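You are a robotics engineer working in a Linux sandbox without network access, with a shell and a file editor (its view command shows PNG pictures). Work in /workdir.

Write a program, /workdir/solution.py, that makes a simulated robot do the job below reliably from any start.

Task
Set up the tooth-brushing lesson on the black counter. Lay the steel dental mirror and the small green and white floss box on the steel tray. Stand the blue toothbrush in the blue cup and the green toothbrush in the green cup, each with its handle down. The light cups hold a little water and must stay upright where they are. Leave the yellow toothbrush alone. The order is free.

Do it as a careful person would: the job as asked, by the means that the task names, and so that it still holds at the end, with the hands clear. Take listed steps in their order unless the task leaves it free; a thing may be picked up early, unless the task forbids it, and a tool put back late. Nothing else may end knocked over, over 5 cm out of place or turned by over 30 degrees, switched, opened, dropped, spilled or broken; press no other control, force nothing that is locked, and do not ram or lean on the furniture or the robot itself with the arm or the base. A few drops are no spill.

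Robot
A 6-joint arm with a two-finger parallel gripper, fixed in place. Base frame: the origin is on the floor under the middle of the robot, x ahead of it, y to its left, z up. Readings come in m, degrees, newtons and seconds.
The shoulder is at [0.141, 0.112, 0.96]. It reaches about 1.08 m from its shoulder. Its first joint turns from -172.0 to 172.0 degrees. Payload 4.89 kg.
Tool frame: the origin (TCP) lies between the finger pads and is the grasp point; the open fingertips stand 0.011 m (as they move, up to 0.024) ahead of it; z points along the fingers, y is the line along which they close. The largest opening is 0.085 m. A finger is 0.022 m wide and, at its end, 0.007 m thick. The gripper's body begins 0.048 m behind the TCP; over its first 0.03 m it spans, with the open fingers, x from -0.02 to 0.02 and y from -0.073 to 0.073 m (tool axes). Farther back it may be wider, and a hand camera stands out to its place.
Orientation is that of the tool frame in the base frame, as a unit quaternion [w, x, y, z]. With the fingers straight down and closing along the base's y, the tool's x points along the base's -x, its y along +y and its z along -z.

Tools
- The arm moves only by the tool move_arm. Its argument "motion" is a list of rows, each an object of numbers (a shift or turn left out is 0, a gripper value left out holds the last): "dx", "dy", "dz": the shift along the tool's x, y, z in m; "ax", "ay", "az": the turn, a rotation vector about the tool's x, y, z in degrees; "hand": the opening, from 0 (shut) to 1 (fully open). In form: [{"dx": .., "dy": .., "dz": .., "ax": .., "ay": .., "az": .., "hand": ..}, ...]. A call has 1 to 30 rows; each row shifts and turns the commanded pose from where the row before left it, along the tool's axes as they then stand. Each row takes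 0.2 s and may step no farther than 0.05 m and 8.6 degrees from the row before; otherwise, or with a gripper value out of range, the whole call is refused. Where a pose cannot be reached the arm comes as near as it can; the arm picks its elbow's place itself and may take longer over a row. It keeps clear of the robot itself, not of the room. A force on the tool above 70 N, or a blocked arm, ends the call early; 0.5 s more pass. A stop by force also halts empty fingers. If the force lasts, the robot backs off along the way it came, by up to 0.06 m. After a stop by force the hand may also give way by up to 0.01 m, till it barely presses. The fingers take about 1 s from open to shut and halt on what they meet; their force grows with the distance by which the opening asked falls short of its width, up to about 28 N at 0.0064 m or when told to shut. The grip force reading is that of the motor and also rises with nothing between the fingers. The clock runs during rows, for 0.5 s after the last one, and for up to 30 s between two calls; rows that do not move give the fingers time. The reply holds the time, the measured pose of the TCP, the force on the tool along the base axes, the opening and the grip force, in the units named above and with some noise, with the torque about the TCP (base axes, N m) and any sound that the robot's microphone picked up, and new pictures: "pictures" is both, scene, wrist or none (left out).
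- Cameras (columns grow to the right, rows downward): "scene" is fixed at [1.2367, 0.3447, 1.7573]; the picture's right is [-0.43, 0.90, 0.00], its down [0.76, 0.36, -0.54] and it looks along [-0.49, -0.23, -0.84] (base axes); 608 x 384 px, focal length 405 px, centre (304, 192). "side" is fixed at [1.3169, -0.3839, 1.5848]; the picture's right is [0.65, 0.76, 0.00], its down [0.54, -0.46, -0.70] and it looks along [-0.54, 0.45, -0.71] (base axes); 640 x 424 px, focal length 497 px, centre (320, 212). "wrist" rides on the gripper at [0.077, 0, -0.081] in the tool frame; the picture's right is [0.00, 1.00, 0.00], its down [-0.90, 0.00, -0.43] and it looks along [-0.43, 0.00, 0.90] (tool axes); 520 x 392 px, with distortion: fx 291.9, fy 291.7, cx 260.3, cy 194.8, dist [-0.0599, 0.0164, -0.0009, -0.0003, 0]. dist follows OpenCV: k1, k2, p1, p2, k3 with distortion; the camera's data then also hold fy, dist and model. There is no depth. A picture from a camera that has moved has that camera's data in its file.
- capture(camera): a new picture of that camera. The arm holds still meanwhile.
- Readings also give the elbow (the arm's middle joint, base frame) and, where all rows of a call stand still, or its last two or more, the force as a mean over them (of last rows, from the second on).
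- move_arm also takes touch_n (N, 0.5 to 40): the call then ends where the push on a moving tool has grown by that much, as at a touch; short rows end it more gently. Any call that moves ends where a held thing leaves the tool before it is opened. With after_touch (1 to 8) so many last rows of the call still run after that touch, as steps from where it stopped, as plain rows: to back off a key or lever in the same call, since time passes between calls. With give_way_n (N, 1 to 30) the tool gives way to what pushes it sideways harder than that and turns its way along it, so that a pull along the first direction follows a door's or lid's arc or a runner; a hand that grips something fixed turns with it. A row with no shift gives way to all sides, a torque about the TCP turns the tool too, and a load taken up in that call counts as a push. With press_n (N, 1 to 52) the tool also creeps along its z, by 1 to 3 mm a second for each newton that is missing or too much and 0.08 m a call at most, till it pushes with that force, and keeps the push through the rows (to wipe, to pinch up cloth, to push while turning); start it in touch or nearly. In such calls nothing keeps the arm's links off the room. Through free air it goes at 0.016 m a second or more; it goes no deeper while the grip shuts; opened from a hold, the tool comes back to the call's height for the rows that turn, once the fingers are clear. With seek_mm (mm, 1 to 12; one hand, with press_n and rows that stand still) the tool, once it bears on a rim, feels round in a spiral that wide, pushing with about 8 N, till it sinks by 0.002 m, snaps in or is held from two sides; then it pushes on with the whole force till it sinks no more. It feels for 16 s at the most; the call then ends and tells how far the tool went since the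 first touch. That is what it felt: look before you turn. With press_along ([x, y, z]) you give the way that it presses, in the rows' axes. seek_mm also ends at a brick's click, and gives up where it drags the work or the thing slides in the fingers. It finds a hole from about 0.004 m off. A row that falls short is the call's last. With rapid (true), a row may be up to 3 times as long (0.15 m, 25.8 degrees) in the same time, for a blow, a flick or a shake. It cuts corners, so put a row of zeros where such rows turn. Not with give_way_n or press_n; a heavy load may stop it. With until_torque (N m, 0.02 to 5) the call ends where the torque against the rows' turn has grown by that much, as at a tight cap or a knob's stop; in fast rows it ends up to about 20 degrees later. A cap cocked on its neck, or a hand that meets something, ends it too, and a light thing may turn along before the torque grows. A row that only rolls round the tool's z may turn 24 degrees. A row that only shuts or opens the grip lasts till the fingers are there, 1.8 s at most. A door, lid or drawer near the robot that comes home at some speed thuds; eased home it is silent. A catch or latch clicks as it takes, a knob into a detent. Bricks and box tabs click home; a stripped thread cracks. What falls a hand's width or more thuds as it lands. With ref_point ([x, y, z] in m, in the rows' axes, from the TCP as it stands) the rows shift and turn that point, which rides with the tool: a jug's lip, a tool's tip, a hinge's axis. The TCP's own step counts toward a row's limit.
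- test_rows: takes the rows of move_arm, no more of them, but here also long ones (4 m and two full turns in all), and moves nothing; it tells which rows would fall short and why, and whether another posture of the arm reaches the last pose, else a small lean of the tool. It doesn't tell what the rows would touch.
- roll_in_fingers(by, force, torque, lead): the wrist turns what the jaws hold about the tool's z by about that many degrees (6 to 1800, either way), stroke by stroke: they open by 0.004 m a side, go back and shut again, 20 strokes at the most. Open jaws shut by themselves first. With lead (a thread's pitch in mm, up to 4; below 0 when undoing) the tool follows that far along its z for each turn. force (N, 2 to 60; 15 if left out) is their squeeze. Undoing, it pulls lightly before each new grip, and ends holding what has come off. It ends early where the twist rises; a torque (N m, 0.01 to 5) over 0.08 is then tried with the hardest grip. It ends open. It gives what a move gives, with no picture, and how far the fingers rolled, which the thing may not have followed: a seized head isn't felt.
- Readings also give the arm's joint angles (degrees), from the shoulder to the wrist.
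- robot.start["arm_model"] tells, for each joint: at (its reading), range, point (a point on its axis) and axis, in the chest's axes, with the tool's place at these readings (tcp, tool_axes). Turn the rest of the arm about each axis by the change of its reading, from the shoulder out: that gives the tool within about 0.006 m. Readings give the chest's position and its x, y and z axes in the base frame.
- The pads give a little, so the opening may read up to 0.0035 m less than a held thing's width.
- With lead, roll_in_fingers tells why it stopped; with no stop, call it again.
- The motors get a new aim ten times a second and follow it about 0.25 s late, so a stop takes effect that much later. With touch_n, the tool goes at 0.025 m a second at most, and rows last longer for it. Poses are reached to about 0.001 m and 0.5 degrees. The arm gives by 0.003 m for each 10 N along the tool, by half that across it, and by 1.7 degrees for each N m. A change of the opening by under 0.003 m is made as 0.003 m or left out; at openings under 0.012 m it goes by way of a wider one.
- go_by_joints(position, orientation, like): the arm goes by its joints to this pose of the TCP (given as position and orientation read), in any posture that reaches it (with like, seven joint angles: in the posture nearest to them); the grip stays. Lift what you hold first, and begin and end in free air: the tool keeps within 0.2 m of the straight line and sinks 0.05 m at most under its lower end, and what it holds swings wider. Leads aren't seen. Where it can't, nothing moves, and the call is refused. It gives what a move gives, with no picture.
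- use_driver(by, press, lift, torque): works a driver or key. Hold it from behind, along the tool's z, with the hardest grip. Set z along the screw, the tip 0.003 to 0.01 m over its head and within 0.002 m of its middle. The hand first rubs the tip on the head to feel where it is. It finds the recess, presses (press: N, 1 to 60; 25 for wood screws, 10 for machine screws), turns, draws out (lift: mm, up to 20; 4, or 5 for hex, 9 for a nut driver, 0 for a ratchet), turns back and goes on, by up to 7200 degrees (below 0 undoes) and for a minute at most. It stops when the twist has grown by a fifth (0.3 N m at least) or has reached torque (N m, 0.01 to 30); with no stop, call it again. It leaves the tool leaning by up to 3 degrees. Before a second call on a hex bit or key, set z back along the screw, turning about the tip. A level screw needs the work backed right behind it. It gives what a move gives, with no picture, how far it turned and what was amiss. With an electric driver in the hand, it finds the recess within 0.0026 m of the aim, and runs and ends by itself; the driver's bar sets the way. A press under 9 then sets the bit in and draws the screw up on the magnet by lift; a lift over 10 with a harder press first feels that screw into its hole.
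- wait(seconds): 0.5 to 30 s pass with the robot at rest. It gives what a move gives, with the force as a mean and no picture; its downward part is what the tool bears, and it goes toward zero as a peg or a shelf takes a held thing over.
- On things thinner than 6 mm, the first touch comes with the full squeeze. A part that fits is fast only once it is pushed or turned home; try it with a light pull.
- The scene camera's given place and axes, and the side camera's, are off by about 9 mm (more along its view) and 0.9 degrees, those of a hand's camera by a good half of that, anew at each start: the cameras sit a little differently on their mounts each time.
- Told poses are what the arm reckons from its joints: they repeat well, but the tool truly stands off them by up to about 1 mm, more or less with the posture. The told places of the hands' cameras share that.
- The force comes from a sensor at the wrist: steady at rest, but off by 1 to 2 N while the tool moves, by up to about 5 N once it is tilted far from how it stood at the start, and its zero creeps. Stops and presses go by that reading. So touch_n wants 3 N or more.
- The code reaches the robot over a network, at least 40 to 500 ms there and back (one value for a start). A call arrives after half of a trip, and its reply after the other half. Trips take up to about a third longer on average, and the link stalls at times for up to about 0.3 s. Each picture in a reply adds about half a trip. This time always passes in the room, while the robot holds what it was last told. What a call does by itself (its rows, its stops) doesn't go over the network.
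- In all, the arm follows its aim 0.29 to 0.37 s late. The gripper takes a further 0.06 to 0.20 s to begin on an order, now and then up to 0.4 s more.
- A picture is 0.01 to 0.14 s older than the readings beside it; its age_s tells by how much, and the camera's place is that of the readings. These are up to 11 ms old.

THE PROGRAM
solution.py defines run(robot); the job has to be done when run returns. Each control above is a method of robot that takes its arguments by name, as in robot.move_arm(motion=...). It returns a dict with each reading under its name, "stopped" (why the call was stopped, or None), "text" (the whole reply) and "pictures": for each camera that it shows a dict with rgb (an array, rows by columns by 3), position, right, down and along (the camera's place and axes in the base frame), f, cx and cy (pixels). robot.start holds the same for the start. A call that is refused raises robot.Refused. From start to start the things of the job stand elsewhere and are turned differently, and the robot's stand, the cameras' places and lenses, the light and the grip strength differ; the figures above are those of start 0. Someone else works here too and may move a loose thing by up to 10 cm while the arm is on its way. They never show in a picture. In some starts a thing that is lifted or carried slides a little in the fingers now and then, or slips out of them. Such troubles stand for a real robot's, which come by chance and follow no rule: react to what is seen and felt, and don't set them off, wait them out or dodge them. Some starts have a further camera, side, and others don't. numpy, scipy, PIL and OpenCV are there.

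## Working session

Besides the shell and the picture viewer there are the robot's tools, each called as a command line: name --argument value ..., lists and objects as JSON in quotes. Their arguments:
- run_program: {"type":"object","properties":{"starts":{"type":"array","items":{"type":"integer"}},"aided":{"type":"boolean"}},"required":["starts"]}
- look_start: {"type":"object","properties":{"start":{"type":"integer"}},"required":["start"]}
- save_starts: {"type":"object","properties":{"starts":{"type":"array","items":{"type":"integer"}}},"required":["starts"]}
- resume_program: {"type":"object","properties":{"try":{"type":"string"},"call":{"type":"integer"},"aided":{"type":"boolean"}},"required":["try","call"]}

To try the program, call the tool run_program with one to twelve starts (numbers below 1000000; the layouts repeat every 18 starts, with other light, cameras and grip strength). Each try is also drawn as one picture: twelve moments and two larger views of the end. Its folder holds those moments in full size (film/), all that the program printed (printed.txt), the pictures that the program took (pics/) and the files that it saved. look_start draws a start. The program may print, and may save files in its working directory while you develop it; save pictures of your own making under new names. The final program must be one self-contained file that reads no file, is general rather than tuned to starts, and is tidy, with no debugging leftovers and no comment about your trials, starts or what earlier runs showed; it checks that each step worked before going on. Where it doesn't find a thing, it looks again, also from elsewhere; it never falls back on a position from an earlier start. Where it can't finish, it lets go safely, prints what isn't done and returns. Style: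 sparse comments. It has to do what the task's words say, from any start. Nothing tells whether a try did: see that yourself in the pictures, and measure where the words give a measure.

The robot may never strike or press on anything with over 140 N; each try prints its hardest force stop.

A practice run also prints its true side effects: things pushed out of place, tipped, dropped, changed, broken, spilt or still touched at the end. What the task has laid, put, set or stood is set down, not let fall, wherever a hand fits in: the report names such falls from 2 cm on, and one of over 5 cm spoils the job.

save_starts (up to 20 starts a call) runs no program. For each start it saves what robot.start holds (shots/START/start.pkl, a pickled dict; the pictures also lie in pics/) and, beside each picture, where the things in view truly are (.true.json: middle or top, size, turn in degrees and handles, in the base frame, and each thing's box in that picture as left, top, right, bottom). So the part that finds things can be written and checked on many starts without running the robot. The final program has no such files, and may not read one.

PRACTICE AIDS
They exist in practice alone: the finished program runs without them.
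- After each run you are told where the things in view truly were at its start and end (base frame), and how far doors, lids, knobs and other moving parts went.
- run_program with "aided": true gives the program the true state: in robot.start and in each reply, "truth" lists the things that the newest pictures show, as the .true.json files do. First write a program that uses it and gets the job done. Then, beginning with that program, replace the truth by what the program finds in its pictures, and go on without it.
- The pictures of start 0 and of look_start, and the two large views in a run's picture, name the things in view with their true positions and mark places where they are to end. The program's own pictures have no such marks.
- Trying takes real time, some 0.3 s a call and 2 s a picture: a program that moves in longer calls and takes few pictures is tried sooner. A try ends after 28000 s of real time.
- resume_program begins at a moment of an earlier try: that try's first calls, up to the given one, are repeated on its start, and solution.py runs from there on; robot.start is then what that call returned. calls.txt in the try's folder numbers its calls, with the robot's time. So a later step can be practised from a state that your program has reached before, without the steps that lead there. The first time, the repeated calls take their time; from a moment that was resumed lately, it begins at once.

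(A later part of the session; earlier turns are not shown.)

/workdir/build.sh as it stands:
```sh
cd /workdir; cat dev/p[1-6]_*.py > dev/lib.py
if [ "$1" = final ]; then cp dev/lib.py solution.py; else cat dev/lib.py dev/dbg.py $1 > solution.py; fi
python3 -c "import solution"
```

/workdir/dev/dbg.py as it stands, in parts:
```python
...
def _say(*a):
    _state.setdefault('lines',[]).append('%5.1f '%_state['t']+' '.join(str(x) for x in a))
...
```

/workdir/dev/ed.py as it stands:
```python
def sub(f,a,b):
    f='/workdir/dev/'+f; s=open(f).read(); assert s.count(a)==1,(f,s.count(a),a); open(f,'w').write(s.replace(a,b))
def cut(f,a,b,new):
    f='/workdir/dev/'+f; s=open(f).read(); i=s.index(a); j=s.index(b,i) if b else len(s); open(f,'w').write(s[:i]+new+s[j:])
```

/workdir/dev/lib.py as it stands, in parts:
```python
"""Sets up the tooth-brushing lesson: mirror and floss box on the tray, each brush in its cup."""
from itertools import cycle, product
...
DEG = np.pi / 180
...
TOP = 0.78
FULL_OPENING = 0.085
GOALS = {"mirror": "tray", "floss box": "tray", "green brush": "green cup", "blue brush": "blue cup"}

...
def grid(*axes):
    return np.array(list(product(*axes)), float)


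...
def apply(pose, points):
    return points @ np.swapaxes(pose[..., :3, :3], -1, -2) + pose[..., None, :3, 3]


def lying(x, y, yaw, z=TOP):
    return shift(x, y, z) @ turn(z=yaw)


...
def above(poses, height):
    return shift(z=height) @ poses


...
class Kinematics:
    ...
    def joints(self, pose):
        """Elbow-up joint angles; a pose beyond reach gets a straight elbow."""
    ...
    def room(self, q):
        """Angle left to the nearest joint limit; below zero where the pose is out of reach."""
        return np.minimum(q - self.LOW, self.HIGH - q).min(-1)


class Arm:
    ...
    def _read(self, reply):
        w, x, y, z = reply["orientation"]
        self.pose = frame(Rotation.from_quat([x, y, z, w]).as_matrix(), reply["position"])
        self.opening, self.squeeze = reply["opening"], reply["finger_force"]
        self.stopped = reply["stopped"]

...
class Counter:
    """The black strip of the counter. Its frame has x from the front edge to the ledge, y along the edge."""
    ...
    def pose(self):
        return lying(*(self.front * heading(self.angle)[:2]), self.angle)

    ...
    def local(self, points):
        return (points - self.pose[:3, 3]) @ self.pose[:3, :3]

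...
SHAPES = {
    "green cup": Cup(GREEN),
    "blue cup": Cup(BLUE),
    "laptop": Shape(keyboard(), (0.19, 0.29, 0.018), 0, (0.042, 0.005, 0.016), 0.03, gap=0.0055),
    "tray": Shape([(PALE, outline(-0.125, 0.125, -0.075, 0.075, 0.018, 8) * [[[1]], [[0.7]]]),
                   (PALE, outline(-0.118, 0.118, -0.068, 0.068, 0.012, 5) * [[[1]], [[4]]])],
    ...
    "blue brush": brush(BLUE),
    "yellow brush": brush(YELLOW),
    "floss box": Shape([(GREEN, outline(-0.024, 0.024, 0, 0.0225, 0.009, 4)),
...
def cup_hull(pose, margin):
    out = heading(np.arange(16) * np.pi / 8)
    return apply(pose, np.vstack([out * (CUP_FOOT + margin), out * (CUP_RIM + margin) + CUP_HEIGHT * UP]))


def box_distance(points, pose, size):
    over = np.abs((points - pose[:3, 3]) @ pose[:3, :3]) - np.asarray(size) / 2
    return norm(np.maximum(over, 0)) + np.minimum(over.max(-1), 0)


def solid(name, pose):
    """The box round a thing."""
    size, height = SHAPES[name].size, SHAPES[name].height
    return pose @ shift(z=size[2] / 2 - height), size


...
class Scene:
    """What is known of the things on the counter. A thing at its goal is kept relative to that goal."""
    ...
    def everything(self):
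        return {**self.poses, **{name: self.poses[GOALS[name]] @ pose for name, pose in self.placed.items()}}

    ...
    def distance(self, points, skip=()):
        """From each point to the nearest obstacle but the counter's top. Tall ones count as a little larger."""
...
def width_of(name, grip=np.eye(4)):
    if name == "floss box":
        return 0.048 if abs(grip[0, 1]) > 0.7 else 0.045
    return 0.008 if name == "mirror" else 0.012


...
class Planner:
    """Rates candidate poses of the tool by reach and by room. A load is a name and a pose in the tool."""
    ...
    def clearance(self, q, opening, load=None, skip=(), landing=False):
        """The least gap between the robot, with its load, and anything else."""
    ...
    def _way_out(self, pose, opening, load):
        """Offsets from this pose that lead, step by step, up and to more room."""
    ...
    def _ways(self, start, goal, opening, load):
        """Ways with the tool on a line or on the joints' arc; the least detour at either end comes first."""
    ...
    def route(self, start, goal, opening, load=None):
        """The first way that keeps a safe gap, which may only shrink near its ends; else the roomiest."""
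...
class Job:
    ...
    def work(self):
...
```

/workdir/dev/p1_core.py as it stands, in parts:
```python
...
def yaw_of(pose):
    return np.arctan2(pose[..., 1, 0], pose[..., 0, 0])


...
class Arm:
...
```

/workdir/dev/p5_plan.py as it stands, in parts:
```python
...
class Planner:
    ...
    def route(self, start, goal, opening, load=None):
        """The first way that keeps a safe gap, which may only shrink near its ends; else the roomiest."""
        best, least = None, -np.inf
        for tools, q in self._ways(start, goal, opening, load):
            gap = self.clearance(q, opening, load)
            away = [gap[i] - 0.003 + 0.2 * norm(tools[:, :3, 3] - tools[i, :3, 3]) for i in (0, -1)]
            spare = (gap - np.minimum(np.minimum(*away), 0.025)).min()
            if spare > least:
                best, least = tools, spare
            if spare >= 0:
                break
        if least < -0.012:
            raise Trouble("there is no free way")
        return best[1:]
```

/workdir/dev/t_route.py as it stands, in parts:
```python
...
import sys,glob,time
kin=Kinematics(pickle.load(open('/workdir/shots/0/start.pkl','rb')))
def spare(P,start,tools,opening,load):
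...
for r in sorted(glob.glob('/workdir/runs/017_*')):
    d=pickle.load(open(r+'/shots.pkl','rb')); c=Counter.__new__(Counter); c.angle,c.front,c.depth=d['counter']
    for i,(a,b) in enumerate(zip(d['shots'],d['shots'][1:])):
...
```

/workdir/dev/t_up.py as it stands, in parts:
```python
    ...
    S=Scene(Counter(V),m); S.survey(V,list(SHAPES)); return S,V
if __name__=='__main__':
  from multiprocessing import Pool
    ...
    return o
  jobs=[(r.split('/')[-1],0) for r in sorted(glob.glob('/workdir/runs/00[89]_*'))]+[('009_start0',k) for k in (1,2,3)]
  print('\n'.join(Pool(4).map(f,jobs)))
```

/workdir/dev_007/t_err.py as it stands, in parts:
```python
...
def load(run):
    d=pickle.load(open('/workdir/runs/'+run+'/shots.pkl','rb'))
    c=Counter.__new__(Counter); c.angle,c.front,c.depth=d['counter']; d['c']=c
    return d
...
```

```bash
cd /workdir/dev && cat > t_synth.py <<'E'
import sys,pickle,glob,time,io,contextlib,collections
from lib import *
START=pickle.load(open('/workdir/shots/0/start.pkl','rb'))
def bases():
    out=[]
    for r in sorted(glob.glob('/workdir/runs/00[89]_*')):
        if r.endswith('start0'): continue
        d=pickle.load(open(r+'/shots.pkl','rb')); s=d['shots'][8]
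        out.append((d['counter'],{k:s['poses'][k] for k in ('laptop','yellow brush') if k in s['poses']},d['cord']))
    return out
try: B=pickle.load(open('bases.pkl','rb'))
except Exception: B=bases(); pickle.dump(B,open('bases.pkl','wb'))
R={'tray':(0.25,0.42,-0.17,0.22),'blue cup':(0.06,0.44,0.03,0.44),'green cup':(0.06,0.44,-0.42,0),'mirror':(0.06,0.22,-0.3,0.2),'floss box':(0.05,0.33,-0.25,0.06),'blue brush':(0.08,0.38,0,0.49),'green brush':(0.08,0.38,-0.46,-0.15)}
def layout(seed):
    g=np.random.default_rng(seed); cn,fixed,cord=B[seed%len(B)]
    c=Counter.__new__(Counter); c.angle,c.front,c.depth=cn
    sc=Scene(c,np.zeros(6)); sc.poses=dict(fixed); sc.cord=cord
    for n,(x0,x1,y0,y1) in R.items():
        for _ in range(500):
            p=lying(c.front+g.uniform(x0,x1),g.uniform(y0,y1),g.uniform(0,6.28),TOP+SHAPES[n].height)
            sz=SHAPES[n].size
            pts=apply(p,grid(np.linspace(-.5,.5,13),np.linspace(-.5,.5,7),(0,))*sz+(0,0,0.004))
            if 'cup' in n: pts=cup_hull(p,0)
            loc=c.local(pts)
            if loc[:,0].min()<0.01 or loc[:,0].max()>c.depth-0.02: continue
            d=min([box_distance(pts,*solid(k,q)).min() for k,q in sc.poses.items()]+[sc.distance(pts).min()+0.005])
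            if d>0.015: sc.poses[n]=p; break
        else: return layout(seed+100000)
    return sc
class FArm(Arm):
    def __init__(s,job):
        s.job=job; s.kin=Kinematics(START); s._read(START); s.aim=s.pose; s.gap=1; s.room=1
    def follow(s,poses,pace=1,**o):
        j=s.job; poses=np.asarray(poses)
        if 'touch_n' in o and j.floor is not None and poses[-1][2,3]<j.floor:
            s.pose=s.aim=above(poses[-1],j.floor-poses[-1][2,3]); return False
        s.room=min(s.room,s.kin.room(s.kin.joints(poses)).min())
        s.pose=s.aim=poses[-1]; return True
    def set_opening(s,o):
        s.opening,s.squeeze=(s.job.w,30) if o<s.job.w else (o,0)
class FJob(Job):
    def __init__(s,sc):
        s.robot=type('R',(),{'Refused':KeyboardInterrupt}); s.scene=sc; s.arm=FArm(s); s.plan=Planner(s.arm.kin,sc); s.load=None; s.w=0; s.floor=None
        s.survey_offsets=cycle((0,0.15)); s.asides=0; s.worst=(1,'')
        sc.survey=lambda v,n:None; sc.track=lambda v,n,p,r:(p,1,1); sc.at_goal=lambda v,n:sc.everything()[n] if n in sc.placed else None
    def snap(s): return None
    def sees(s,n,v): s.scene.missed.discard(n); return True
    def check_brush(s,v): return False
    def travel(s,goal):
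        r=s.plan.route(s.arm.aim,goal,s.arm.opening,s.load); g=s.plan.clearance(s.arm.kin.joints(r),s.arm.opening,s.load).min()
        s.worst=min(s.worst,(g,sys._getframe(1).f_code.co_name)); Job.travel(s,goal)
    def reach_for(s,name,grip,opening):
        s.w=width_of(name,grip); s.floor=(s.scene.poses[name]@grip)[2,3]-0.0012; r=Job.reach_for(s,name,grip,opening); s.floor=None; return r
    def lower(s,tool):
        s.floor=tool[2,3]; r=Job.lower(s,tool); s.floor=None; return r
    def put_aside(s): s.asides+=1; Job.put_aside(s)
def one(seed):
    j=FJob(layout(seed)); f=io.StringIO(); t=time.time()
    with contextlib.redirect_stdout(f): j.work()
    return seed,[n for n in GOALS if n not in j.scene.placed],dict(collections.Counter(f.getvalue().splitlines())),j.asides,round(j.worst[0],3),j.worst[1],round(j.arm.room/DEG),round(time.time()-t)
if __name__=='__main__':
    from multiprocessing import Pool
    seeds=range(int(sys.argv[1]),int(sys.argv[2])) if len(sys.argv)==3 else [int(a) for a in sys.argv[2:]]
    res=Pool(2).map(one,seeds,1)
    for r in res:
        if r[1] or r[2] or r[4]<0.001 or r[6]<-2: print(r)
    print(len(res),'failed',sum(bool(r[1]) for r in res),'asides',sum(r[3]>0 for r in res),'time',np.mean([r[-1] for r in res]))
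E
export OMP_NUM_THREADS=1 OPENBLAS_NUM_THREADS=1; time python3 t_synth.py 0 80
```

```text
(20, ['green brush'], {'there is no free way': 15}, 15, np.float64(0.001), 'reach_for', 1, 26)
80 failed 1 asides 9 time 7.7375
real	5m13.983s
user	10m17.317s
sys	0m0.424s
```

```bash
cd /workdir/dev; export OMP_NUM_THREADS=1 OPENBLAS_NUM_THREADS=1; cat > t_one.py <<'E'
from t_synth import *
seed=int(sys.argv[1]); j=FJob(layout(seed))
print('front %.2f'%j.scene.counter.front,{k:(*p[:2,3].round(2).tolist(),round(yaw_of(p)/DEG)) for k,p in j.scene.poses.items()})
rt=Planner.route
def route(P,a,b,o,load=None):
    try: return rt(P,a,b,o,load)
    except Trouble:
        print('FAIL',a[:3,3].round(3),b[:3,3].round(3),(P.kin.joints(a)/DEG).round(),(P.kin.joints(b)/DEG).round())
        print(P._way_out(a,o,load)[::4].round(2).tolist(),P._way_out(b,o,load)[::4].round(2).tolist())
        W=[P.clearance(q,o,load) for t,q in P._ways(a,b,o,load)]; print(len(W))
        if W: print((max(W,key=min)[::4]*1000).round())
        raise SystemExit
Planner.route=route
j.work()
E
python3 t_one.py 20
```

```text
front 0.52 {'laptop': (0.63, -0.54, -11), 'yellow brush': (0.7, 0.37, -89), 'tray': (0.82, 0.01, 44), 'blue cup': (0.78, 0.2, 26), 'green cup': (0.62, -0.01, -110), 'mirror': (0.63, -0.26, 19), 'floss box': (0.61, -0.13, 93), 'blue brush': (0.67, 0.18, 104), 'green brush': (0.88, -0.45, -157)}
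FAIL [ 0.886 -0.447  0.837] [ 0.754 -0.246  0.877] [-36.  77.  10.  94.  94. 121.] [-32.  38.  79. 119.  83.  13.]
[[0.0, 0.0, 0.0], [0.0, 0.03, 0.05], [0.0, 0.05, 0.1], [0.0, 0.09, 0.15], [0.0, 0.14, 0.19], [0.0, 0.18, 0.23]] [[0.0, 0.0, 0.0], [0.0, 0.02, 0.05], [0.01, 0.05, 0.1], [0.02, 0.06, 0.16], [0.02, 0.08, 0.22], [0.02, 0.1, 0.27]]
97
[ 13.  13.  11.   9.   7.   9.  16.  33.  36.  42.  58.  80. 105. 129.
 150. 165. 168. 160. 145. 117.  68.]
```

```bash
cd /workdir/dev && python3 - <<'E'
from ed import *
sub('p5_plan.py','''            if spare > least:
                best, least = tools, spare
            if spare >= 0:
                break
        if least < -0.012:
''','''            if spare > least and gap.min() > min(gap[0], gap[-1], 0.008) - 0.004:
                best, least = tools, spare
            if least >= 0:
                break
        if best is None:
''')
E
sh ../build.sh; export OMP_NUM_THREADS=1 OPENBLAS_NUM_THREADS=1; python3 t_synth.py x 20 20; (timeout 3000 python3 t_synth.py 80 400 > synth.txt 2>&1 &) ; sleep 1
```

```text
2 failed 0 asides 2 time 12.0
```

run_program --starts '[40,58,36,37,38,39,45,46]' --aided true

```text
start 40: the program ran to its end; ended at 228 s after 120 calls; force stops 0; side effects: none; picture: runs/018_start40/film.png
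truly, at the start (base frame, m): dental mirror middle [0.625, 0.155, 0.784], turned 175.0 degrees; steel instrument tray middle [0.873, -0.063, 0.789], turned 79.0 degrees; floss box middle [0.591, -0.236, 0.789], turned 165.0 degrees; toothbrush middle [0.838, 0.275, 0.787], turned 8.0 degrees; rinse cup middle [0.577, 0.057, 0.82], turned -73.0 degrees; toothbrush middle [0.788, -0.445, 0.787], turned -82.0 degrees; rinse cup middle [0.896, -0.312, 0.82], turned 134.0 degrees
truly, at the end (base frame, m): dental mirror middle [0.849, -0.052, 0.788], turned 79.0 degrees; steel instrument tray middle [0.873, -0.063, 0.789], turned 79.0 degrees; floss box middle [0.899, -0.068, 0.793], turned 79.0 degrees; toothbrush middle [0.574, 0.082, 0.866], turned 94.0 degrees; rinse cup middle [0.577, 0.057, 0.82], turned -73.0 degrees; toothbrush middle [0.91, -0.334, 0.866], turned -58.0 degrees; rinse cup middle [0.896, -0.312, 0.82], turned 134.0 degrees; toothbrush middle [0.697, 0.367, 0.787], turned -89.0 degrees
truly, parts that move: socket switch turns from 0 (shut) to 14 (open) degrees: -0 at the start, -0 to -0 on the way, -0 at the end; socket switch turns from 0 (shut) to 14 (open) degrees: -0 at the start, -0 to -0 on the way, -0 at the end; socket switch turns from 0 (shut) to 14 (open) degrees: -0 at the start, -0 to -0 on the way, -0 at the end; laptop lid turns from 0 (shut) to 125 (open) degrees: 108.1 at the start, 108.1 to 108.1 on the way, 108.1 at the end

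start 58: the program ran to its end; ended at 248 s after 140 calls; force stops 0; side effects: none; picture: runs/018_start58/film.png
truly, at the start (base frame, m): dental mirror middle [0.625, 0.155, 0.784], turned 175.0 degrees; steel instrument tray middle [0.873, -0.063, 0.789], turned 79.0 degrees; floss box middle [0.591, -0.236, 0.789], turned 165.0 degrees; toothbrush middle [0.838, 0.275, 0.787], turned 8.0 degrees; rinse cup middle [0.577, 0.057, 0.82], turned -73.0 degrees; toothbrush middle [0.788, -0.445, 0.787], turned -82.0 degrees; rinse cup middle [0.896, -0.312, 0.82], turned 134.0 degrees
truly, at the end (base frame, m): dental mirror middle [0.847, -0.054, 0.788], turned 79.0 degrees; steel instrument tray middle [0.873, -0.063, 0.789], turned 79.0 degrees; floss box middle [0.892, -0.104, 0.793], turned 79.0 degrees; toothbrush middle [0.576, 0.082, 0.866], turned 92.0 degrees; rinse cup middle [0.577, 0.057, 0.82], turned -73.0 degrees; toothbrush middle [0.909, -0.334, 0.866], turned -61.0 degrees; rinse cup middle [0.896, -0.312, 0.82], turned 134.0 degrees; toothbrush middle [0.697, 0.367, 0.787], turned -89.0 degrees; first upper drawer middle [0.672, -0.078, 0.595], slid to 0.0 (shut 0.0, open 0.3)
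truly, parts that move: socket switch turns from 0 (shut) to 14 (open) degrees: -0 at the start, -0 to -0 on the way, -0 at the end; socket switch turns from 0 (shut) to 14 (open) degrees: -0 at the start, -0 to -0 on the way, -0 at the end; socket switch turns from 0 (shut) to 14 (open) degrees: -0 at the start, -0 to -0 on the way, -0 at the end; laptop lid turns from 0 (shut) to 125 (open) degrees: 108.1 at the start, 108.1 to 108.1 on the way, 108.1 at the end; first upper drawer slides from 0 (shut) to 300 (open) mm: 0 at the start, 0 to 0 on the way, 0 at the end
the green brush slipped out of the fingers

start 36: the program ran to its end; ended at 174 s after 96 calls; force stops 0; side effects: none; picture: runs/018_start36/film.png
truly, at the start (base frame, m): dental mirror middle [0.695, 0.067, 0.784], turned -100.0 degrees; steel instrument tray middle [0.93, 0.158, 0.789], turned 0.0 degrees; floss box middle [0.67, -0.068, 0.789], turned -92.0 degrees; toothbrush middle [0.911, 0.482, 0.787], turned -43.0 degrees; rinse cup middle [0.988, 0.193, 0.82], turned -175.0 degrees; toothbrush middle [0.744, -0.326, 0.787], turned 32.0 degrees; rinse cup middle [0.932, -0.02, 0.82], turned 37.0 degrees
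truly, at the end (base frame, m): dental mirror middle [0.893, 0.129, 0.788], turned 180.0 degrees; steel instrument tray middle [0.93, 0.158, 0.789], turned 0.0 degrees; floss box middle [0.894, 0.181, 0.793], turned -135.0 degrees; toothbrush middle [0.911, 0.482, 0.787], turned -43.0 degrees; rinse cup middle [0.988, 0.193, 0.82], turned -175.0 degrees; toothbrush middle [0.956, -0.031, 0.866], turned -23.0 degrees; rinse cup middle [0.932, -0.02, 0.82], turned 36.0 degrees; socket switch middle [1.096, 0.31, 0.85], turned to -0.0 degrees (shut 0.0, open 14.0); scanner plug middle [1.084, 0.35, 0.847], turned -90.0 degrees
truly, parts that move: socket switch turns from 0 (shut) to 14 (open) degrees: -0 at the start, -0 to -0 on the way, -0 at the end; laptop lid turns from 0 (shut) to 125 (open) degrees: 108.1 at the start, 108.1 to 108.1 on the way, 108.1 at the end; socket switch turns from 0 (shut) to 14 (open) degrees: -0 at the start, -0 to -0 on the way, -0 at the end; socket switch turns from 0 (shut) to 14 (open) degrees: -0 at the start, -0 to -0 on the way, -0 at the end
the blue cup lies on its side and is left as it is
Not done: the blue brush is not in the blue cup.

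start 37: the program ran to its end; ended at 211 s after 109 calls; force stops 0; side effects: none; picture: runs/018_start37/film.png
truly, at the start (base frame, m): dental mirror middle [0.736, 0.063, 0.784], turned 178.0 degrees; steel instrument tray middle [0.852, 0.18, 0.789], turned 177.0 degrees; floss box middle [0.597, 0.026, 0.789], turned 179.0 degrees; toothbrush middle [0.608, 0.53, 0.787], turned 132.0 degrees; rinse cup middle [0.598, 0.339, 0.82], turned -87.0 degrees; toothbrush middle [0.609, -0.196, 0.787], turned 78.0 degrees; rinse cup middle [0.749, -0.218, 0.82], turned 128.0 degrees
truly, at the end (base frame, m): dental mirror middle [0.848, 0.207, 0.788], turned 177.0 degrees; steel instrument tray middle [0.852, 0.18, 0.789], turned 177.0 degrees; floss box middle [0.85, 0.155, 0.793], turned -3.0 degrees; toothbrush middle [0.578, 0.356, 0.866], turned 141.0 degrees; rinse cup middle [0.598, 0.339, 0.82], turned -87.0 degrees; toothbrush middle [0.774, -0.213, 0.866], turned 11.0 degrees; rinse cup middle [0.749, -0.218, 0.82], turned 128.0 degrees
truly, parts that move: socket switch turns from 0 (shut) to 14 (open) degrees: -0 at the start, -0 to -0 on the way, -0 at the end; laptop lid turns from 0 (shut) to 125 (open) degrees: 108.1 at the start, 108.1 to 108.1 on the way, 108.1 at the end; socket switch turns from 0 (shut) to 14 (open) degrees: -0 at the start, -0 to -0 on the way, -0 at the end; socket switch turns from 0 (shut) to 14 (open) degrees: -0 at the start, -0 to -0 on the way, -0 at the end; first upper drawer slides from 0 (shut) to 300 (open) mm: 0 at the start, 0 to 0 on the way, 0 at the end; first medium drawer slides from 0 (shut) to 300 (open) mm: 0 at the start, 0 to 0 on the way, 0 at the end; trolley side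 cupboard door turns from 0 (shut) to 100 (open) degrees: 0 at the start, 0 to 0 on the way, 0 at the end

start 38: the program ran to its end; ended at 192 s after 107 calls; force stops 0; side effects: none; picture: runs/018_start38/film.png
truly, at the start (base frame, m): dental mirror middle [0.6, -0.356, 0.784], turned -45.0 degrees; steel instrument tray middle [0.716, -0.528, 0.789], turned -45.0 degrees; floss box middle [0.484, -0.399, 0.789], turned 116.0 degrees; toothbrush middle [0.899, -0.084, 0.787], turned 37.0 degrees; rinse cup middle [1.08, -0.319, 0.82], turned 92.0 degrees; toothbrush middle [0.571, -0.721, 0.787], turned -67.0 degrees; rinse cup middle [0.327, -0.731, 0.82], turned -11.0 degrees
truly, at the end (base frame, m): dental mirror middle [0.696, -0.545, 0.788], turned -45.0 degrees; steel instrument tray middle [0.717, -0.529, 0.789], turned -45.0 degrees; floss box middle [0.735, -0.508, 0.793], turned -45.0 degrees; toothbrush middle [1.104, -0.308, 0.866], turned 23.0 degrees; rinse cup middle [1.081, -0.318, 0.82], turned 92.0 degrees; toothbrush middle [0.352, -0.726, 0.866], turned 11.0 degrees; rinse cup middle [0.327, -0.731, 0.82], turned -11.0 degrees; socket switch middle [1.015, -0.464, 0.85], turned to -0.0 degrees (shut 0.0, open 14.0); scanner plug middle [0.979, -0.484, 0.847], turned -135.0 degrees; socket switch middle [0.959, -0.52, 0.85], turned to -0.0 degrees (shut 0.0, open 14.0); toothbrush middle [0.932, -0.129, 0.787], turned -135.0 degrees
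truly, parts that move: socket switch turns from 0 (shut) to 14 (open) degrees: -0 at the start, -0 to -0 on the way, -0 at the end; laptop lid turns from 0 (shut) to 125 (open) degrees: 108.1 at the start, 108.1 to 108.1 on the way, 108.1 at the end; socket switch turns from 0 (shut) to 14 (open) degrees: -0 at the start, -0 to -0 on the way, -0 at the end; socket switch turns from 0 (shut) to 14 (open) degrees: -0 at the start, -0 to -0 on the way, -0 at the end; first upper drawer slides from 0 (shut) to 300 (open) mm: 0 at the start, 0 to 0 on the way, 0 at the end

start 39: the program ran to its end; ended at 252 s after 119 calls; force stops 0; side effects: none; picture: runs/018_start39/film.png
truly, at the start (base frame, m): dental mirror middle [0.82, 0.045, 0.784], turned 95.0 degrees; steel instrument tray middle [0.944, -0.027, 0.789], turned -94.0 degrees; floss box middle [0.601, -0.157, 0.789], turned -71.0 degrees; toothbrush middle [0.641, 0.402, 0.787], turned 47.0 degrees; rinse cup middle [0.694, 0.133, 0.82], turned -164.0 degrees; toothbrush middle [0.862, -0.273, 0.787], turned 157.0 degrees; rinse cup middle [0.768, -0.135, 0.82], turned 18.0 degrees
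truly, at the end (base frame, m): dental mirror middle [0.916, -0.027, 0.788], turned 86.0 degrees; steel instrument tray middle [0.944, -0.027, 0.789], turned -94.0 degrees; floss box middle [0.969, -0.03, 0.793], turned 85.0 degrees; toothbrush middle [0.679, 0.157, 0.866], turned 118.0 degrees; rinse cup middle [0.692, 0.135, 0.82], turned -164.0 degrees; toothbrush middle [0.764, -0.109, 0.866], turned 102.0 degrees; rinse cup middle [0.768, -0.135, 0.82], turned 19.0 degrees; toothbrush middle [0.75, 0.431, 0.787], turned -90.0 degrees; socket switch middle [1.046, 0.31, 0.85], turned to -0.0 degrees (shut 0.0, open 14.0); scanner plug middle [1.034, 0.35, 0.847], turned -90.0 degrees
truly, parts that move: socket switch turns from 0 (shut) to 14 (open) degrees: -0 at the start, -0 to -0 on the way, -0 at the end; socket switch turns from 0 (shut) to 14 (open) degrees: -0 at the start, -0 to -0 on the way, -0 at the end; socket switch turns from 0 (shut) to 14 (open) degrees: -0 at the start, -0 to -0 on the way, -0 at the end; laptop lid turns from 0 (shut) to 125 (open) degrees: 108.1 at the start, 108.1 to 108.1 on the way, 108.1 at the end; first upper drawer slides from 0 (shut) to 300 (open) mm: 0 at the start, 0 to 0 on the way, 0 at the end; first medium drawer slides from 0 (shut) to 300 (open) mm: 0 at the start, 0 to 0 on the way, 0 at the end; trolley side cupboard door turns from 0 (shut) to 100 (open) degrees: 0 at the start, 0 to 0 on the way, 0 at the end

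start 45: the program ran to its end; ended at 221 s after 102 calls; force stops 0; side effects: none; picture: runs/018_start45/film.png
truly, at the start (base frame, m): dental mirror middle [0.712, 0.195, 0.784], turned -48.0 degrees; steel instrument tray middle [0.93, 0.208, 0.789], turned 0.0 degrees; floss box middle [0.698, 0.013, 0.789], turned 173.0 degrees; toothbrush middle [0.707, 0.393, 0.787], turned -95.0 degrees; rinse cup middle [0.915, 0.41, 0.82], turned -171.0 degrees; toothbrush middle [0.715, -0.171, 0.787], turned -49.0 degrees; rinse cup middle [0.87, -0.21, 0.82], turned -136.0 degrees; mouth scanner middle [0.37, 0.395, 0.644], turned -86.0 degrees
truly, at the end (base frame, m): dental mirror middle [0.927, 0.178, 0.788], turned 0.0 degrees; steel instrument tray middle [0.93, 0.208, 0.789], turned 0.0 degrees; floss box middle [0.931, 0.231, 0.793], turned 0.0 degrees; toothbrush middle [0.933, 0.428, 0.866], turned 45.0 degrees; rinse cup middle [0.915, 0.41, 0.82], turned -172.0 degrees; toothbrush middle [0.888, -0.228, 0.866], turned -46.0 degrees; rinse cup middle [0.87, -0.21, 0.82], turned -136.0 degrees; scanner plug middle [1.084, 0.4, 0.847], turned -90.0 degrees; socket switch middle [1.096, 0.36, 0.85], turned to -0.0 degrees (shut 0.0, open 14.0); socket switch middle [1.096, 0.44, 0.85], turned to -0.0 degrees (shut 0.0, open 14.0); toothbrush middle [0.8, 0.643, 0.787], turned -90.0 degrees
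truly, parts that move: socket switch turns from 0 (shut) to 14 (open) degrees: -0 at the start, -0 to -0 on the way, -0 at the end; laptop lid turns from 0 (shut) to 125 (open) degrees: 108.1 at the start, 108.1 to 108.1 on the way, 108.1 at the end; socket switch turns from 0 (shut) to 14 (open) degrees: -0 at the start, -0 to -0 on the way, -0 at the end; socket switch turns from 0 (shut) to 14 (open) degrees: -0 at the start, -0 to -0 on the way, -0 at the end

start 46: the program ran to its end; ended at 203 s after 106 calls; force stops 0; side effects: none; picture: runs/018_start46/film.png
truly, at the start (base frame, m): dental mirror middle [0.667, 0.04, 0.784], turned 110.0 degrees; steel instrument tray middle [0.864, -0.155, 0.789], turned -155.0 degrees; floss box middle [0.751, 0.035, 0.789], turned -172.0 degrees; toothbrush middle [0.779, 0.21, 0.787], turned -117.0 degrees; rinse cup middle [0.839, 0.059, 0.82], turned 102.0 degrees; toothbrush middle [0.802, -0.402, 0.787], turned 175.0 degrees; rinse cup middle [0.579, -0.237, 0.82], turned 12.0 degrees; toothbrush middle [0.7, 0.35, 0.788], turned -90.0 degrees
truly, at the end (base frame, m): dental mirror middle [0.849, -0.132, 0.788], turned 25.0 degrees; steel instrument tray middle [0.864, -0.155, 0.789], turned -155.0 degrees; floss box middle [0.874, -0.178, 0.793], turned 115.0 degrees; toothbrush middle [0.832, 0.083, 0.866], turned 106.0 degrees; rinse cup middle [0.839, 0.059, 0.82], turned 102.0 degrees; toothbrush middle [0.586, -0.212, 0.866], turned 71.0 degrees; rinse cup middle [0.579, -0.237, 0.82], turned 12.0 degrees; socket switch middle [0.996, 0.31, 0.85], turned to -0.0 degrees (shut 0.0, open 14.0); scanner plug middle [0.984, 0.35, 0.847], turned -90.0 degrees; toothbrush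 middle [0.7, 0.35, 0.788], turned -90.0 degrees; socket switch middle [0.996, 0.39, 0.85], turned to -0.0 degrees (shut 0.0, open 14.0)
truly, parts that move: socket switch turns from 0 (shut) to 14 (open) degrees: -0 at the start, -0 to -0 on the way, -0 at the end; laptop lid turns from 0 (shut) to 125 (open) degrees: 108.1 at the start, 108.1 to 108.1 on the way, 108.1 at the end; socket switch turns from 0 (shut) to 14 (open) degrees: -0 at the start, -0 to -0 on the way, -0 at the end; socket switch turns from 0 (shut) to 14 (open) degrees: -0 at the start, -0 to -0 on the way, -0 at the end; first upper drawer slides from 0 (shut) to 300 (open) mm: 0 at the start, 0 to 0 on the way, 0 at the end
```

View /workdir/runs/018_start39/film.png

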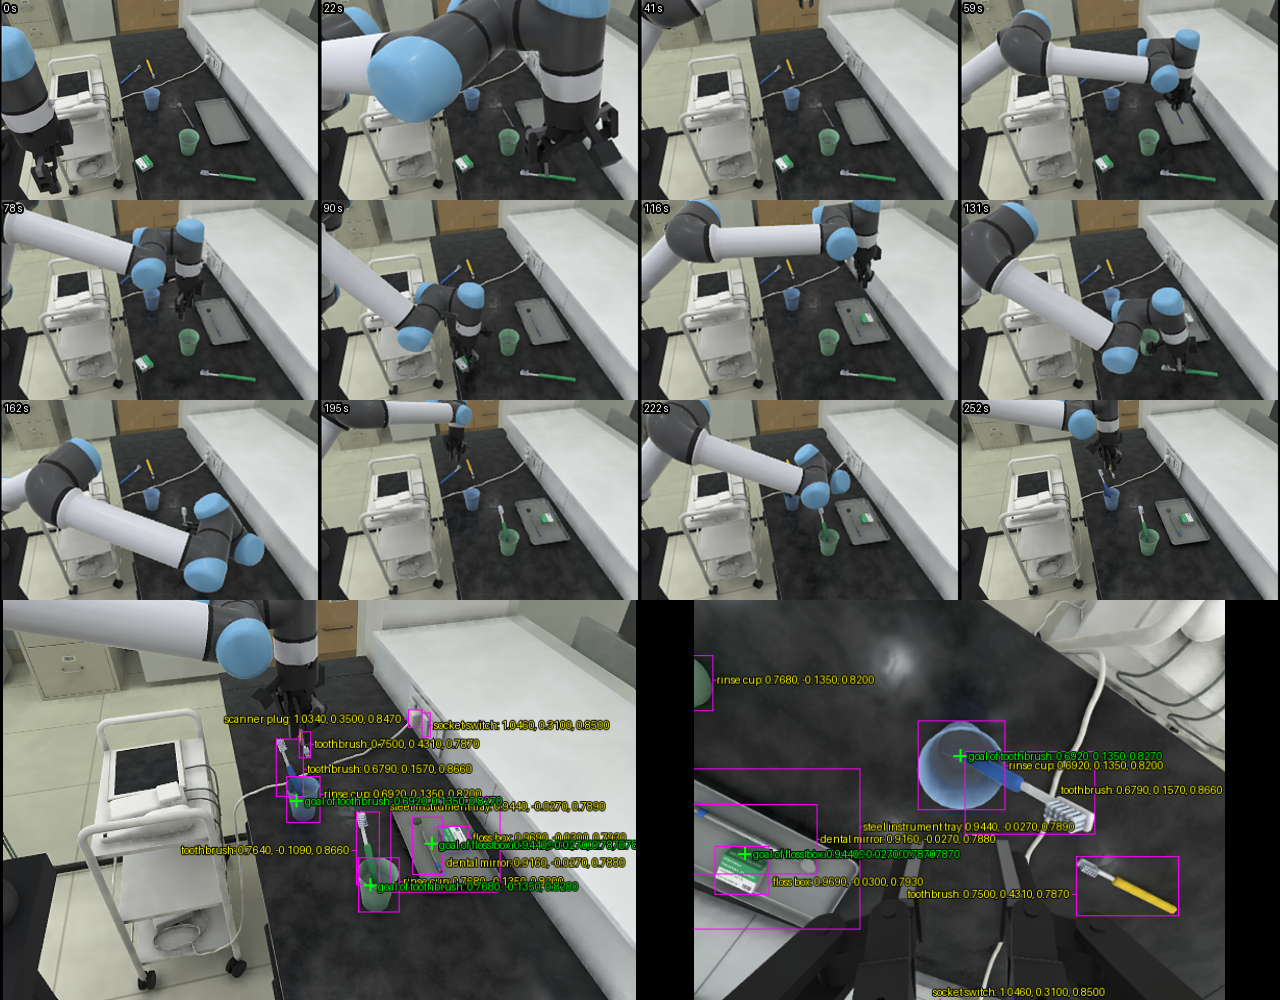

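```bash
cd /workdir && cat dev/synth.txt; grep -h -B1 "TROUBLE.*slipped" runs/01[78]_*/log.txt | grep -v TROUBLE | cut -c1-100; grep -c SLID runs/01[78]_*/log.txt | grep -v :0; cat > dev/x_drop.py <<'E'

import random
_follow=Arm.follow; _dropped=set()
def _f(self,poses,pace=1.0,**o):
    j=_state['job']
    if 'rng' not in _state: _state['rng']=random.Random(int(np.asarray(j.robot.start['pictures']['wrist']['rgb']).sum()))
    g=_state['rng']
    if j.load and j.load[0] not in _dropped and len(poses)>20 and g.random()<(0.6 if 'brush' in j.load[0] else 0.9):
        _dropped.add(j.load[0]); k=g.randrange(15,len(poses))
        _follow(self,poses[:k],pace,**o)
        p=self.pose@j.load[1]; _say('DROP',j.load[0],_state['tag'].split('/')[-1],k,p[:3,3].round(3),'tilt',round(np.arcsin(p[2,0])/DEG))
        w=self.opening; self.set_opening(w+0.014); self.robot.wait(seconds=0.6); self.set_opening(max(w-0.004,0) if w>0.03 else 0)
        return False
    return _follow(self,poses,pace,**o)
Arm.follow=_f
E
sh build.sh dev/x_drop.py
```

```text
118.7   c62 take:green brush z 0.8373 open  0.0 17.0 Fz -0.9 row 5: the held thing left the tool; 
--
282.4   c152 face_cup:blue cup z 0.8584 open  0.0 18.6 Fz 0.5 row 5: the held thing left the tool; 
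--
302.5   c165 face_cup:blue cup z 0.8664 open  0.0 18.6 Fz 0.8 row 7: the held thing left the tool; 
--
113.9   c64 face_cup:green cup z 0.9346 open  0.0 33.8 Fz -1.0 row 10: the held thing left the tool 
--
115.2   c64 put_aside z 0.9513 open  0.0 33.6 Fz 0.3 row 7: the held thing left the tool; 
runs/017_start33/log.txt:1
runs/017_start43/log.txt:1
runs/017_start51/log.txt:1
runs/018_start37/log.txt:1
runs/018_start38/log.txt:1
runs/018_start39/log.txt:1
runs/018_start40/log.txt:1
runs/018_start58/log.txt:2
```

run_program --starts '[19,21,24,29,31,35]' --aided true

```text
start 19: the program ran to its end; ended at 262 s after 128 calls; force stops 0; side effects: instrument was dropped, not set down; dental mirror was let fall 6 cm into its place; picture: runs/019_start19/film.png
truly, at the start (base frame, m): dental mirror middle [0.736, 0.063, 0.784], turned 178.0 degrees; steel instrument tray middle [0.852, 0.18, 0.789], turned 177.0 degrees; floss box middle [0.597, 0.026, 0.789], turned 179.0 degrees; toothbrush middle [0.608, 0.53, 0.787], turned 132.0 degrees; rinse cup middle [0.598, 0.339, 0.82], turned -87.0 degrees; toothbrush middle [0.609, -0.196, 0.787], turned 78.0 degrees; rinse cup middle [0.749, -0.218, 0.82], turned 128.0 degrees
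truly, at the end (base frame, m): dental mirror middle [0.831, 0.14, 0.788], turned 177.0 degrees; steel instrument tray middle [0.852, 0.18, 0.789], turned 177.0 degrees; floss box middle [0.852, 0.203, 0.793], turned 88.0 degrees; toothbrush middle [0.58, 0.357, 0.866], turned 136.0 degrees; rinse cup middle [0.598, 0.339, 0.82], turned -87.0 degrees; toothbrush middle [0.753, -0.193, 0.866], turned 79.0 degrees; rinse cup middle [0.749, -0.219, 0.82], turned 128.0 degrees
truly, parts that move: socket switch turns from 0 (shut) to 14 (open) degrees: -0 at the start, -0 to -0 on the way, -0 at the end; socket switch turns from 0 (shut) to 14 (open) degrees: -0 at the start, -0 to -0 on the way, -0 at the end; socket switch turns from 0 (shut) to 14 (open) degrees: -0 at the start, -0 to -0 on the way, -0 at the end; laptop lid turns from 0 (shut) to 125 (open) degrees: 108.1 at the start, 108.1 to 108.1 on the way, 108.1 at the end; first upper drawer slides from 0 (shut) to 300 (open) mm: 0 at the start, 0 to 0 on the way, 0 at the end; first medium drawer slides from 0 (shut) to 300 (open) mm: 0 at the start, 0 to 0 on the way, 0 at the end
the mirror slipped out of the fingers
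the green brush slipped out of the fingers

start 21: the program ran to its end; ended at 709 s after 398 calls; force stops 1, the hardest at 74 N; side effects: toothbrush on the floor; spilled 49 ml or g; cup was pushed out of place; steel tray was pushed out of place; something was spilt; picture: runs/019_start21/film.png
truly, at the start (base frame, m): dental mirror middle [0.82, 0.045, 0.784], turned 95.0 degrees; steel instrument tray middle [0.944, -0.027, 0.789], turned -94.0 degrees; floss box middle [0.601, -0.157, 0.789], turned -71.0 degrees; toothbrush middle [0.641, 0.402, 0.787], turned 47.0 degrees; rinse cup middle [0.694, 0.133, 0.82], turned -164.0 degrees; toothbrush middle [0.862, -0.273, 0.787], turned 157.0 degrees; rinse cup middle [0.768, -0.135, 0.82], turned 18.0 degrees
truly, at the end (base frame, m): dental mirror middle [0.712, -0.087, 0.788], turned -180.0 degrees; steel instrument tray middle [0.673, -0.068, 0.789], turned 180.0 degrees; floss box middle [0.72, -0.114, 0.793], turned 0.0 degrees; toothbrush middle [0.685, 0.155, 0.866], turned 107.0 degrees; rinse cup middle [0.695, 0.129, 0.82], turned -163.0 degrees; toothbrush middle [0.535, 0.167, 0.007], turned -63.0 degrees; rinse cup middle [0.504, -0.07, 0.04], turned -27.0 degrees; toothbrush middle [0.75, 0.431, 0.787], turned -90.0 degrees; socket switch middle [1.046, 0.31, 0.85], turned to -0.0 degrees (shut 0.0, open 14.0); scanner plug middle [1.034, 0.35, 0.847], turned -90.0 degrees
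truly, parts that move: socket switch turns from 0 (shut) to 14 (open) degrees: -0 at the start, -0 to -0 on the way, -0 at the end; laptop lid turns from 0 (shut) to 125 (open) degrees: 108.1 at the start, 108.1 to 108.1 on the way, 108.1 at the end; socket switch turns from 0 (shut) to 14 (open) degrees: -0 at the start, -0 to -0 on the way, -0 at the end; socket switch turns from 0 (shut) to 14 (open) degrees: -0 at the start, -0 to -0 on the way, -0 at the end; first upper drawer slides from 0 (shut) to 300 (open) mm: 0 at the start, 0 to 0 on the way, 0 at the end
the mirror slipped out of the fingers
the floss box slipped out of the fingers
the green brush slipped out of the fingers
the blue brush slipped out of the fingers
the arm was held up on its way
the arm was held up on its way
the fingers did not get round the mirror
the fingers did not get round the mirror
the fingers did not close on the floss box
the green cup is not to be seen
the fingers did not close on the floss box
the fingers did not close on the floss box
the green cup is not to be seen
the green cup is not to be seen
Not done: the mirror is not on the tray.
Not done: the floss box is not on the tray.
Not done: the green brush is not in the green cup.

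start 24: the program ran to its end; ended at 326 s after 169 calls; force stops 0; side effects: instrument was dropped, not set down; dental mirror was let fall 7 cm into its place; picture: runs/019_start24/film.png
truly, at the start (base frame, m): dental mirror middle [0.595, 0.178, 0.784], turned -172.0 degrees; steel instrument tray middle [0.83, 0.175, 0.789], turned 0.0 degrees; floss box middle [0.574, 0.043, 0.789], turned 175.0 degrees; toothbrush middle [0.729, 0.421, 0.787], turned -16.0 degrees; rinse cup middle [0.767, 0.336, 0.82], turned -90.0 degrees; toothbrush middle [0.595, -0.254, 0.787], turned 119.0 degrees; rinse cup middle [0.79, -0.159, 0.82], turned -113.0 degrees
truly, at the end (base frame, m): dental mirror middle [0.823, 0.2, 0.788], turned 179.0 degrees; steel instrument tray middle [0.83, 0.175, 0.789], turned 0.0 degrees; floss box middle [0.828, 0.15, 0.793], turned -180.0 degrees; toothbrush middle [0.779, 0.344, 0.866], turned 47.0 degrees; rinse cup middle [0.758, 0.327, 0.82], turned -88.0 degrees; toothbrush middle [0.797, -0.134, 0.866], turned 76.0 degrees; rinse cup middle [0.79, -0.159, 0.82], turned -113.0 degrees; scanner plug middle [0.984, 0.35, 0.847], turned -90.0 degrees; socket switch middle [0.996, 0.31, 0.85], turned to -0.0 degrees (shut 0.0, open 14.0); socket switch middle [0.996, 0.39, 0.85], turned to -0.0 degrees (shut 0.0, open 14.0); toothbrush middle [0.7, 0.61, 0.787], turned -90.0 degrees
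truly, parts that move: socket switch turns from 0 (shut) to 14 (open) degrees: -0 at the start, -0 to -0 on the way, -0 at the end; socket switch turns from 0 (shut) to 14 (open) degrees: -0 at the start, -0 to -0 on the way, -0 at the end; laptop lid turns from 0 (shut) to 125 (open) degrees: 108.1 at the start, 108.1 to 108.1 on the way, 108.1 at the end; socket switch turns from 0 (shut) to 14 (open) degrees: -0 at the start, -0 to -0 on the way, -0 at the end; first upper drawer slides from 0 (shut) to 300 (open) mm: 0 at the start, 0 to 0 on the way, 0 at the end
the mirror slipped out of the fingers
the floss box slipped out of the fingers
the green brush slipped out of the fingers
the blue brush slipped out of the fingers

start 29: the program ran to its end; ended at 457 s after 264 calls; force stops 0; side effects: carton was dropped, not set down; dental mirror was let fall 4 cm into its place; floss box was let fall 5 cm into its place; picture: runs/019_start29/film.png
truly, at the start (base frame, m): dental mirror middle [0.648, 0.14, 0.784], turned -169.0 degrees; steel instrument tray middle [0.842, -0.093, 0.789], turned 138.0 degrees; floss box middle [0.636, 0.005, 0.789], turned -50.0 degrees; toothbrush middle [0.852, 0.388, 0.787], turned -132.0 degrees; rinse cup middle [0.96, 0.111, 0.82], turned -36.0 degrees; toothbrush middle [0.766, -0.333, 0.787], turned 134.0 degrees; rinse cup middle [1.01, -0.327, 0.82], turned 79.0 degrees; mouth scanner middle [0.32, 0.345, 0.644], turned -86.0 degrees
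truly, at the end (base frame, m): dental mirror middle [0.741, 0.019, 0.797], turned 161.0 degrees; steel instrument tray middle [0.842, -0.093, 0.789], turned 138.0 degrees; floss box middle [0.77, -0.044, 0.793], turned 63.0 degrees; toothbrush middle [0.987, 0.097, 0.863], turned -26.0 degrees; rinse cup middle [0.96, 0.111, 0.82], turned -36.0 degrees; toothbrush middle [1.018, -0.346, 0.866], turned -58.0 degrees; rinse cup middle [1.006, -0.32, 0.82], turned 79.0 degrees; laptop lid middle [0.802, -0.618, 0.884], turned to 108.1 degrees (shut 0.0, open 125.0); laptop middle [0.683, -0.592, 0.788], turned -102.0 degrees
truly, parts that move: socket switch turns from 0 (shut) to 14 (open) degrees: -0 at the start, -0 to -0 on the way, -0 at the end; laptop lid turns from 0 (shut) to 125 (open) degrees: 108.1 at the start, 108.1 to 108.1 on the way, 108.1 at the end; socket switch turns from 0 (shut) to 14 (open) degrees: -0 at the start, -0 to -0 on the way, -0 at the end; socket switch turns from 0 (shut) to 14 (open) degrees: -0 at the start, -0 to -0 on the way, -0 at the end; first upper drawer slides from 0 (shut) to 300 (open) mm: 0 at the start, 0 to 0 on the way, 0 at the end
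the mirror slipped out of the fingers
the fingers did not get round the mirror
the fingers did not get round the mirror
the floss box slipped out of the fingers
the green brush slipped out of the fingers
the green brush did not go into the green cup
the green brush did not go into the green cup
the blue brush slipped out of the fingers
the fingers did not get round the mirror
the fingers did not get round the mirror
Not done: the mirror is not on the tray.

start 31: the program ran to its end; ended at 399 s after 217 calls; force stops 0; side effects: instrument was dropped, not set down; dental mirror was let fall 5 cm into its place; picture: runs/019_start31/film.png
truly, at the start (base frame, m): dental mirror middle [0.655, 0.041, 0.784], turned 97.0 degrees; steel instrument tray middle [0.88, 0.092, 0.789], turned 0.0 degrees; floss box middle [0.865, -0.068, 0.789], turned -172.0 degrees; toothbrush middle [0.852, 0.461, 0.787], turned -54.0 degrees; rinse cup middle [0.682, 0.279, 0.82], turned -134.0 degrees; toothbrush middle [0.802, -0.328, 0.787], turned -85.0 degrees; rinse cup middle [0.675, -0.119, 0.82], turned 111.0 degrees
truly, at the end (base frame, m): dental mirror middle [0.877, 0.067, 0.788], turned 1.0 degrees; steel instrument tray middle [0.88, 0.092, 0.789], turned 0.0 degrees; floss box middle [0.846, 0.119, 0.793], turned 0.0 degrees; toothbrush middle [0.677, 0.295, 0.866], turned 124.0 degrees; rinse cup middle [0.69, 0.27, 0.82], turned -132.0 degrees; toothbrush middle [0.676, -0.093, 0.866], turned 90.0 degrees; rinse cup middle [0.675, -0.119, 0.82], turned 111.0 degrees; socket switch middle [1.046, 0.26, 0.85], turned to -0.0 degrees (shut 0.0, open 14.0); scanner plug middle [1.034, 0.3, 0.847], turned -90.0 degrees; socket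 switch middle [1.046, 0.34, 0.85], turned to -0.0 degrees (shut 0.0, open 14.0)
truly, parts that move: socket switch turns from 0 (shut) to 14 (open) degrees: -0 at the start, -0 to -0 on the way, -0 at the end; socket switch turns from 0 (shut) to 14 (open) degrees: -0 at the start, -0 to -0 on the way, -0 at the end; laptop lid turns from 0 (shut) to 125 (open) degrees: 108.1 at the start, 108.1 to 108.1 on the way, 108.1 at the end; socket switch turns from 0 (shut) to 14 (open) degrees: -0 at the start, -0 to -0 on the way, -0 at the end
the floss box slipped out of the fingers
the blue brush slipped out of the fingers
the mirror slipped out of the fingers

start 35: the program ran to its end; ended at 300 s after 178 calls; force stops 0; side effects: toothbrush was dropped, not set down; picture: runs/019_start35/film.png
truly, at the start (base frame, m): dental mirror middle [0.63, -0.153, 0.784], turned 77.0 degrees; steel instrument tray middle [0.916, -0.063, 0.789], turned 94.0 degrees; floss box middle [0.707, -0.141, 0.789], turned 128.0 degrees; toothbrush middle [0.928, 0.193, 0.787], turned 24.0 degrees; rinse cup middle [0.735, 0.046, 0.82], turned -6.0 degrees; toothbrush middle [0.739, -0.378, 0.787], turned 20.0 degrees; rinse cup middle [0.94, -0.402, 0.82], turned 174.0 degrees
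truly, at the end (base frame, m): dental mirror middle [0.886, -0.073, 0.788], turned -87.0 degrees; steel instrument tray middle [0.916, -0.063, 0.789], turned 94.0 degrees; floss box middle [0.94, -0.062, 0.793], turned -177.0 degrees; toothbrush middle [0.736, 0.071, 0.866], turned 87.0 degrees; rinse cup middle [0.735, 0.046, 0.82], turned -6.0 degrees; toothbrush middle [0.992, -0.492, 0.83], turned -59.0 degrees; rinse cup middle [0.94, -0.402, 0.82], turned 174.0 degrees; toothbrush middle [0.748, 0.307, 0.788], turned -88.0 degrees
truly, parts that move: socket switch turns from 0 (shut) to 14 (open) degrees: -0 at the start, -0 to -0 on the way, -0 at the end; laptop lid turns from 0 (shut) to 125 (open) degrees: 108.1 at the start, 108.1 to 108.1 on the way, 108.1 at the end; socket switch turns from 0 (shut) to 14 (open) degrees: -0 at the start, -0 to -0 on the way, -0 at the end; socket switch turns from 0 (shut) to 14 (open) degrees: -0 at the start, -0 to -0 on the way, -0 at the end; first upper drawer slides from 0 (shut) to 300 (open) mm: 0 at the start, 0 to 0 on the way, 0 at the end; first medium drawer slides from 0 (shut) to 300 (open) mm: 0 at the start, 0 to 0 on the way, 0 at the end
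the mirror slipped out of the fingers
the floss box slipped out of the fingers
the green brush slipped out of the fingers
there is no room to grasp the green brush
there is no room to grasp the green brush
the blue brush slipped out of the fingers
there is no room to grasp the green brush
there is no room to grasp the green brush
Not done: the green brush is not in the green cup.
```

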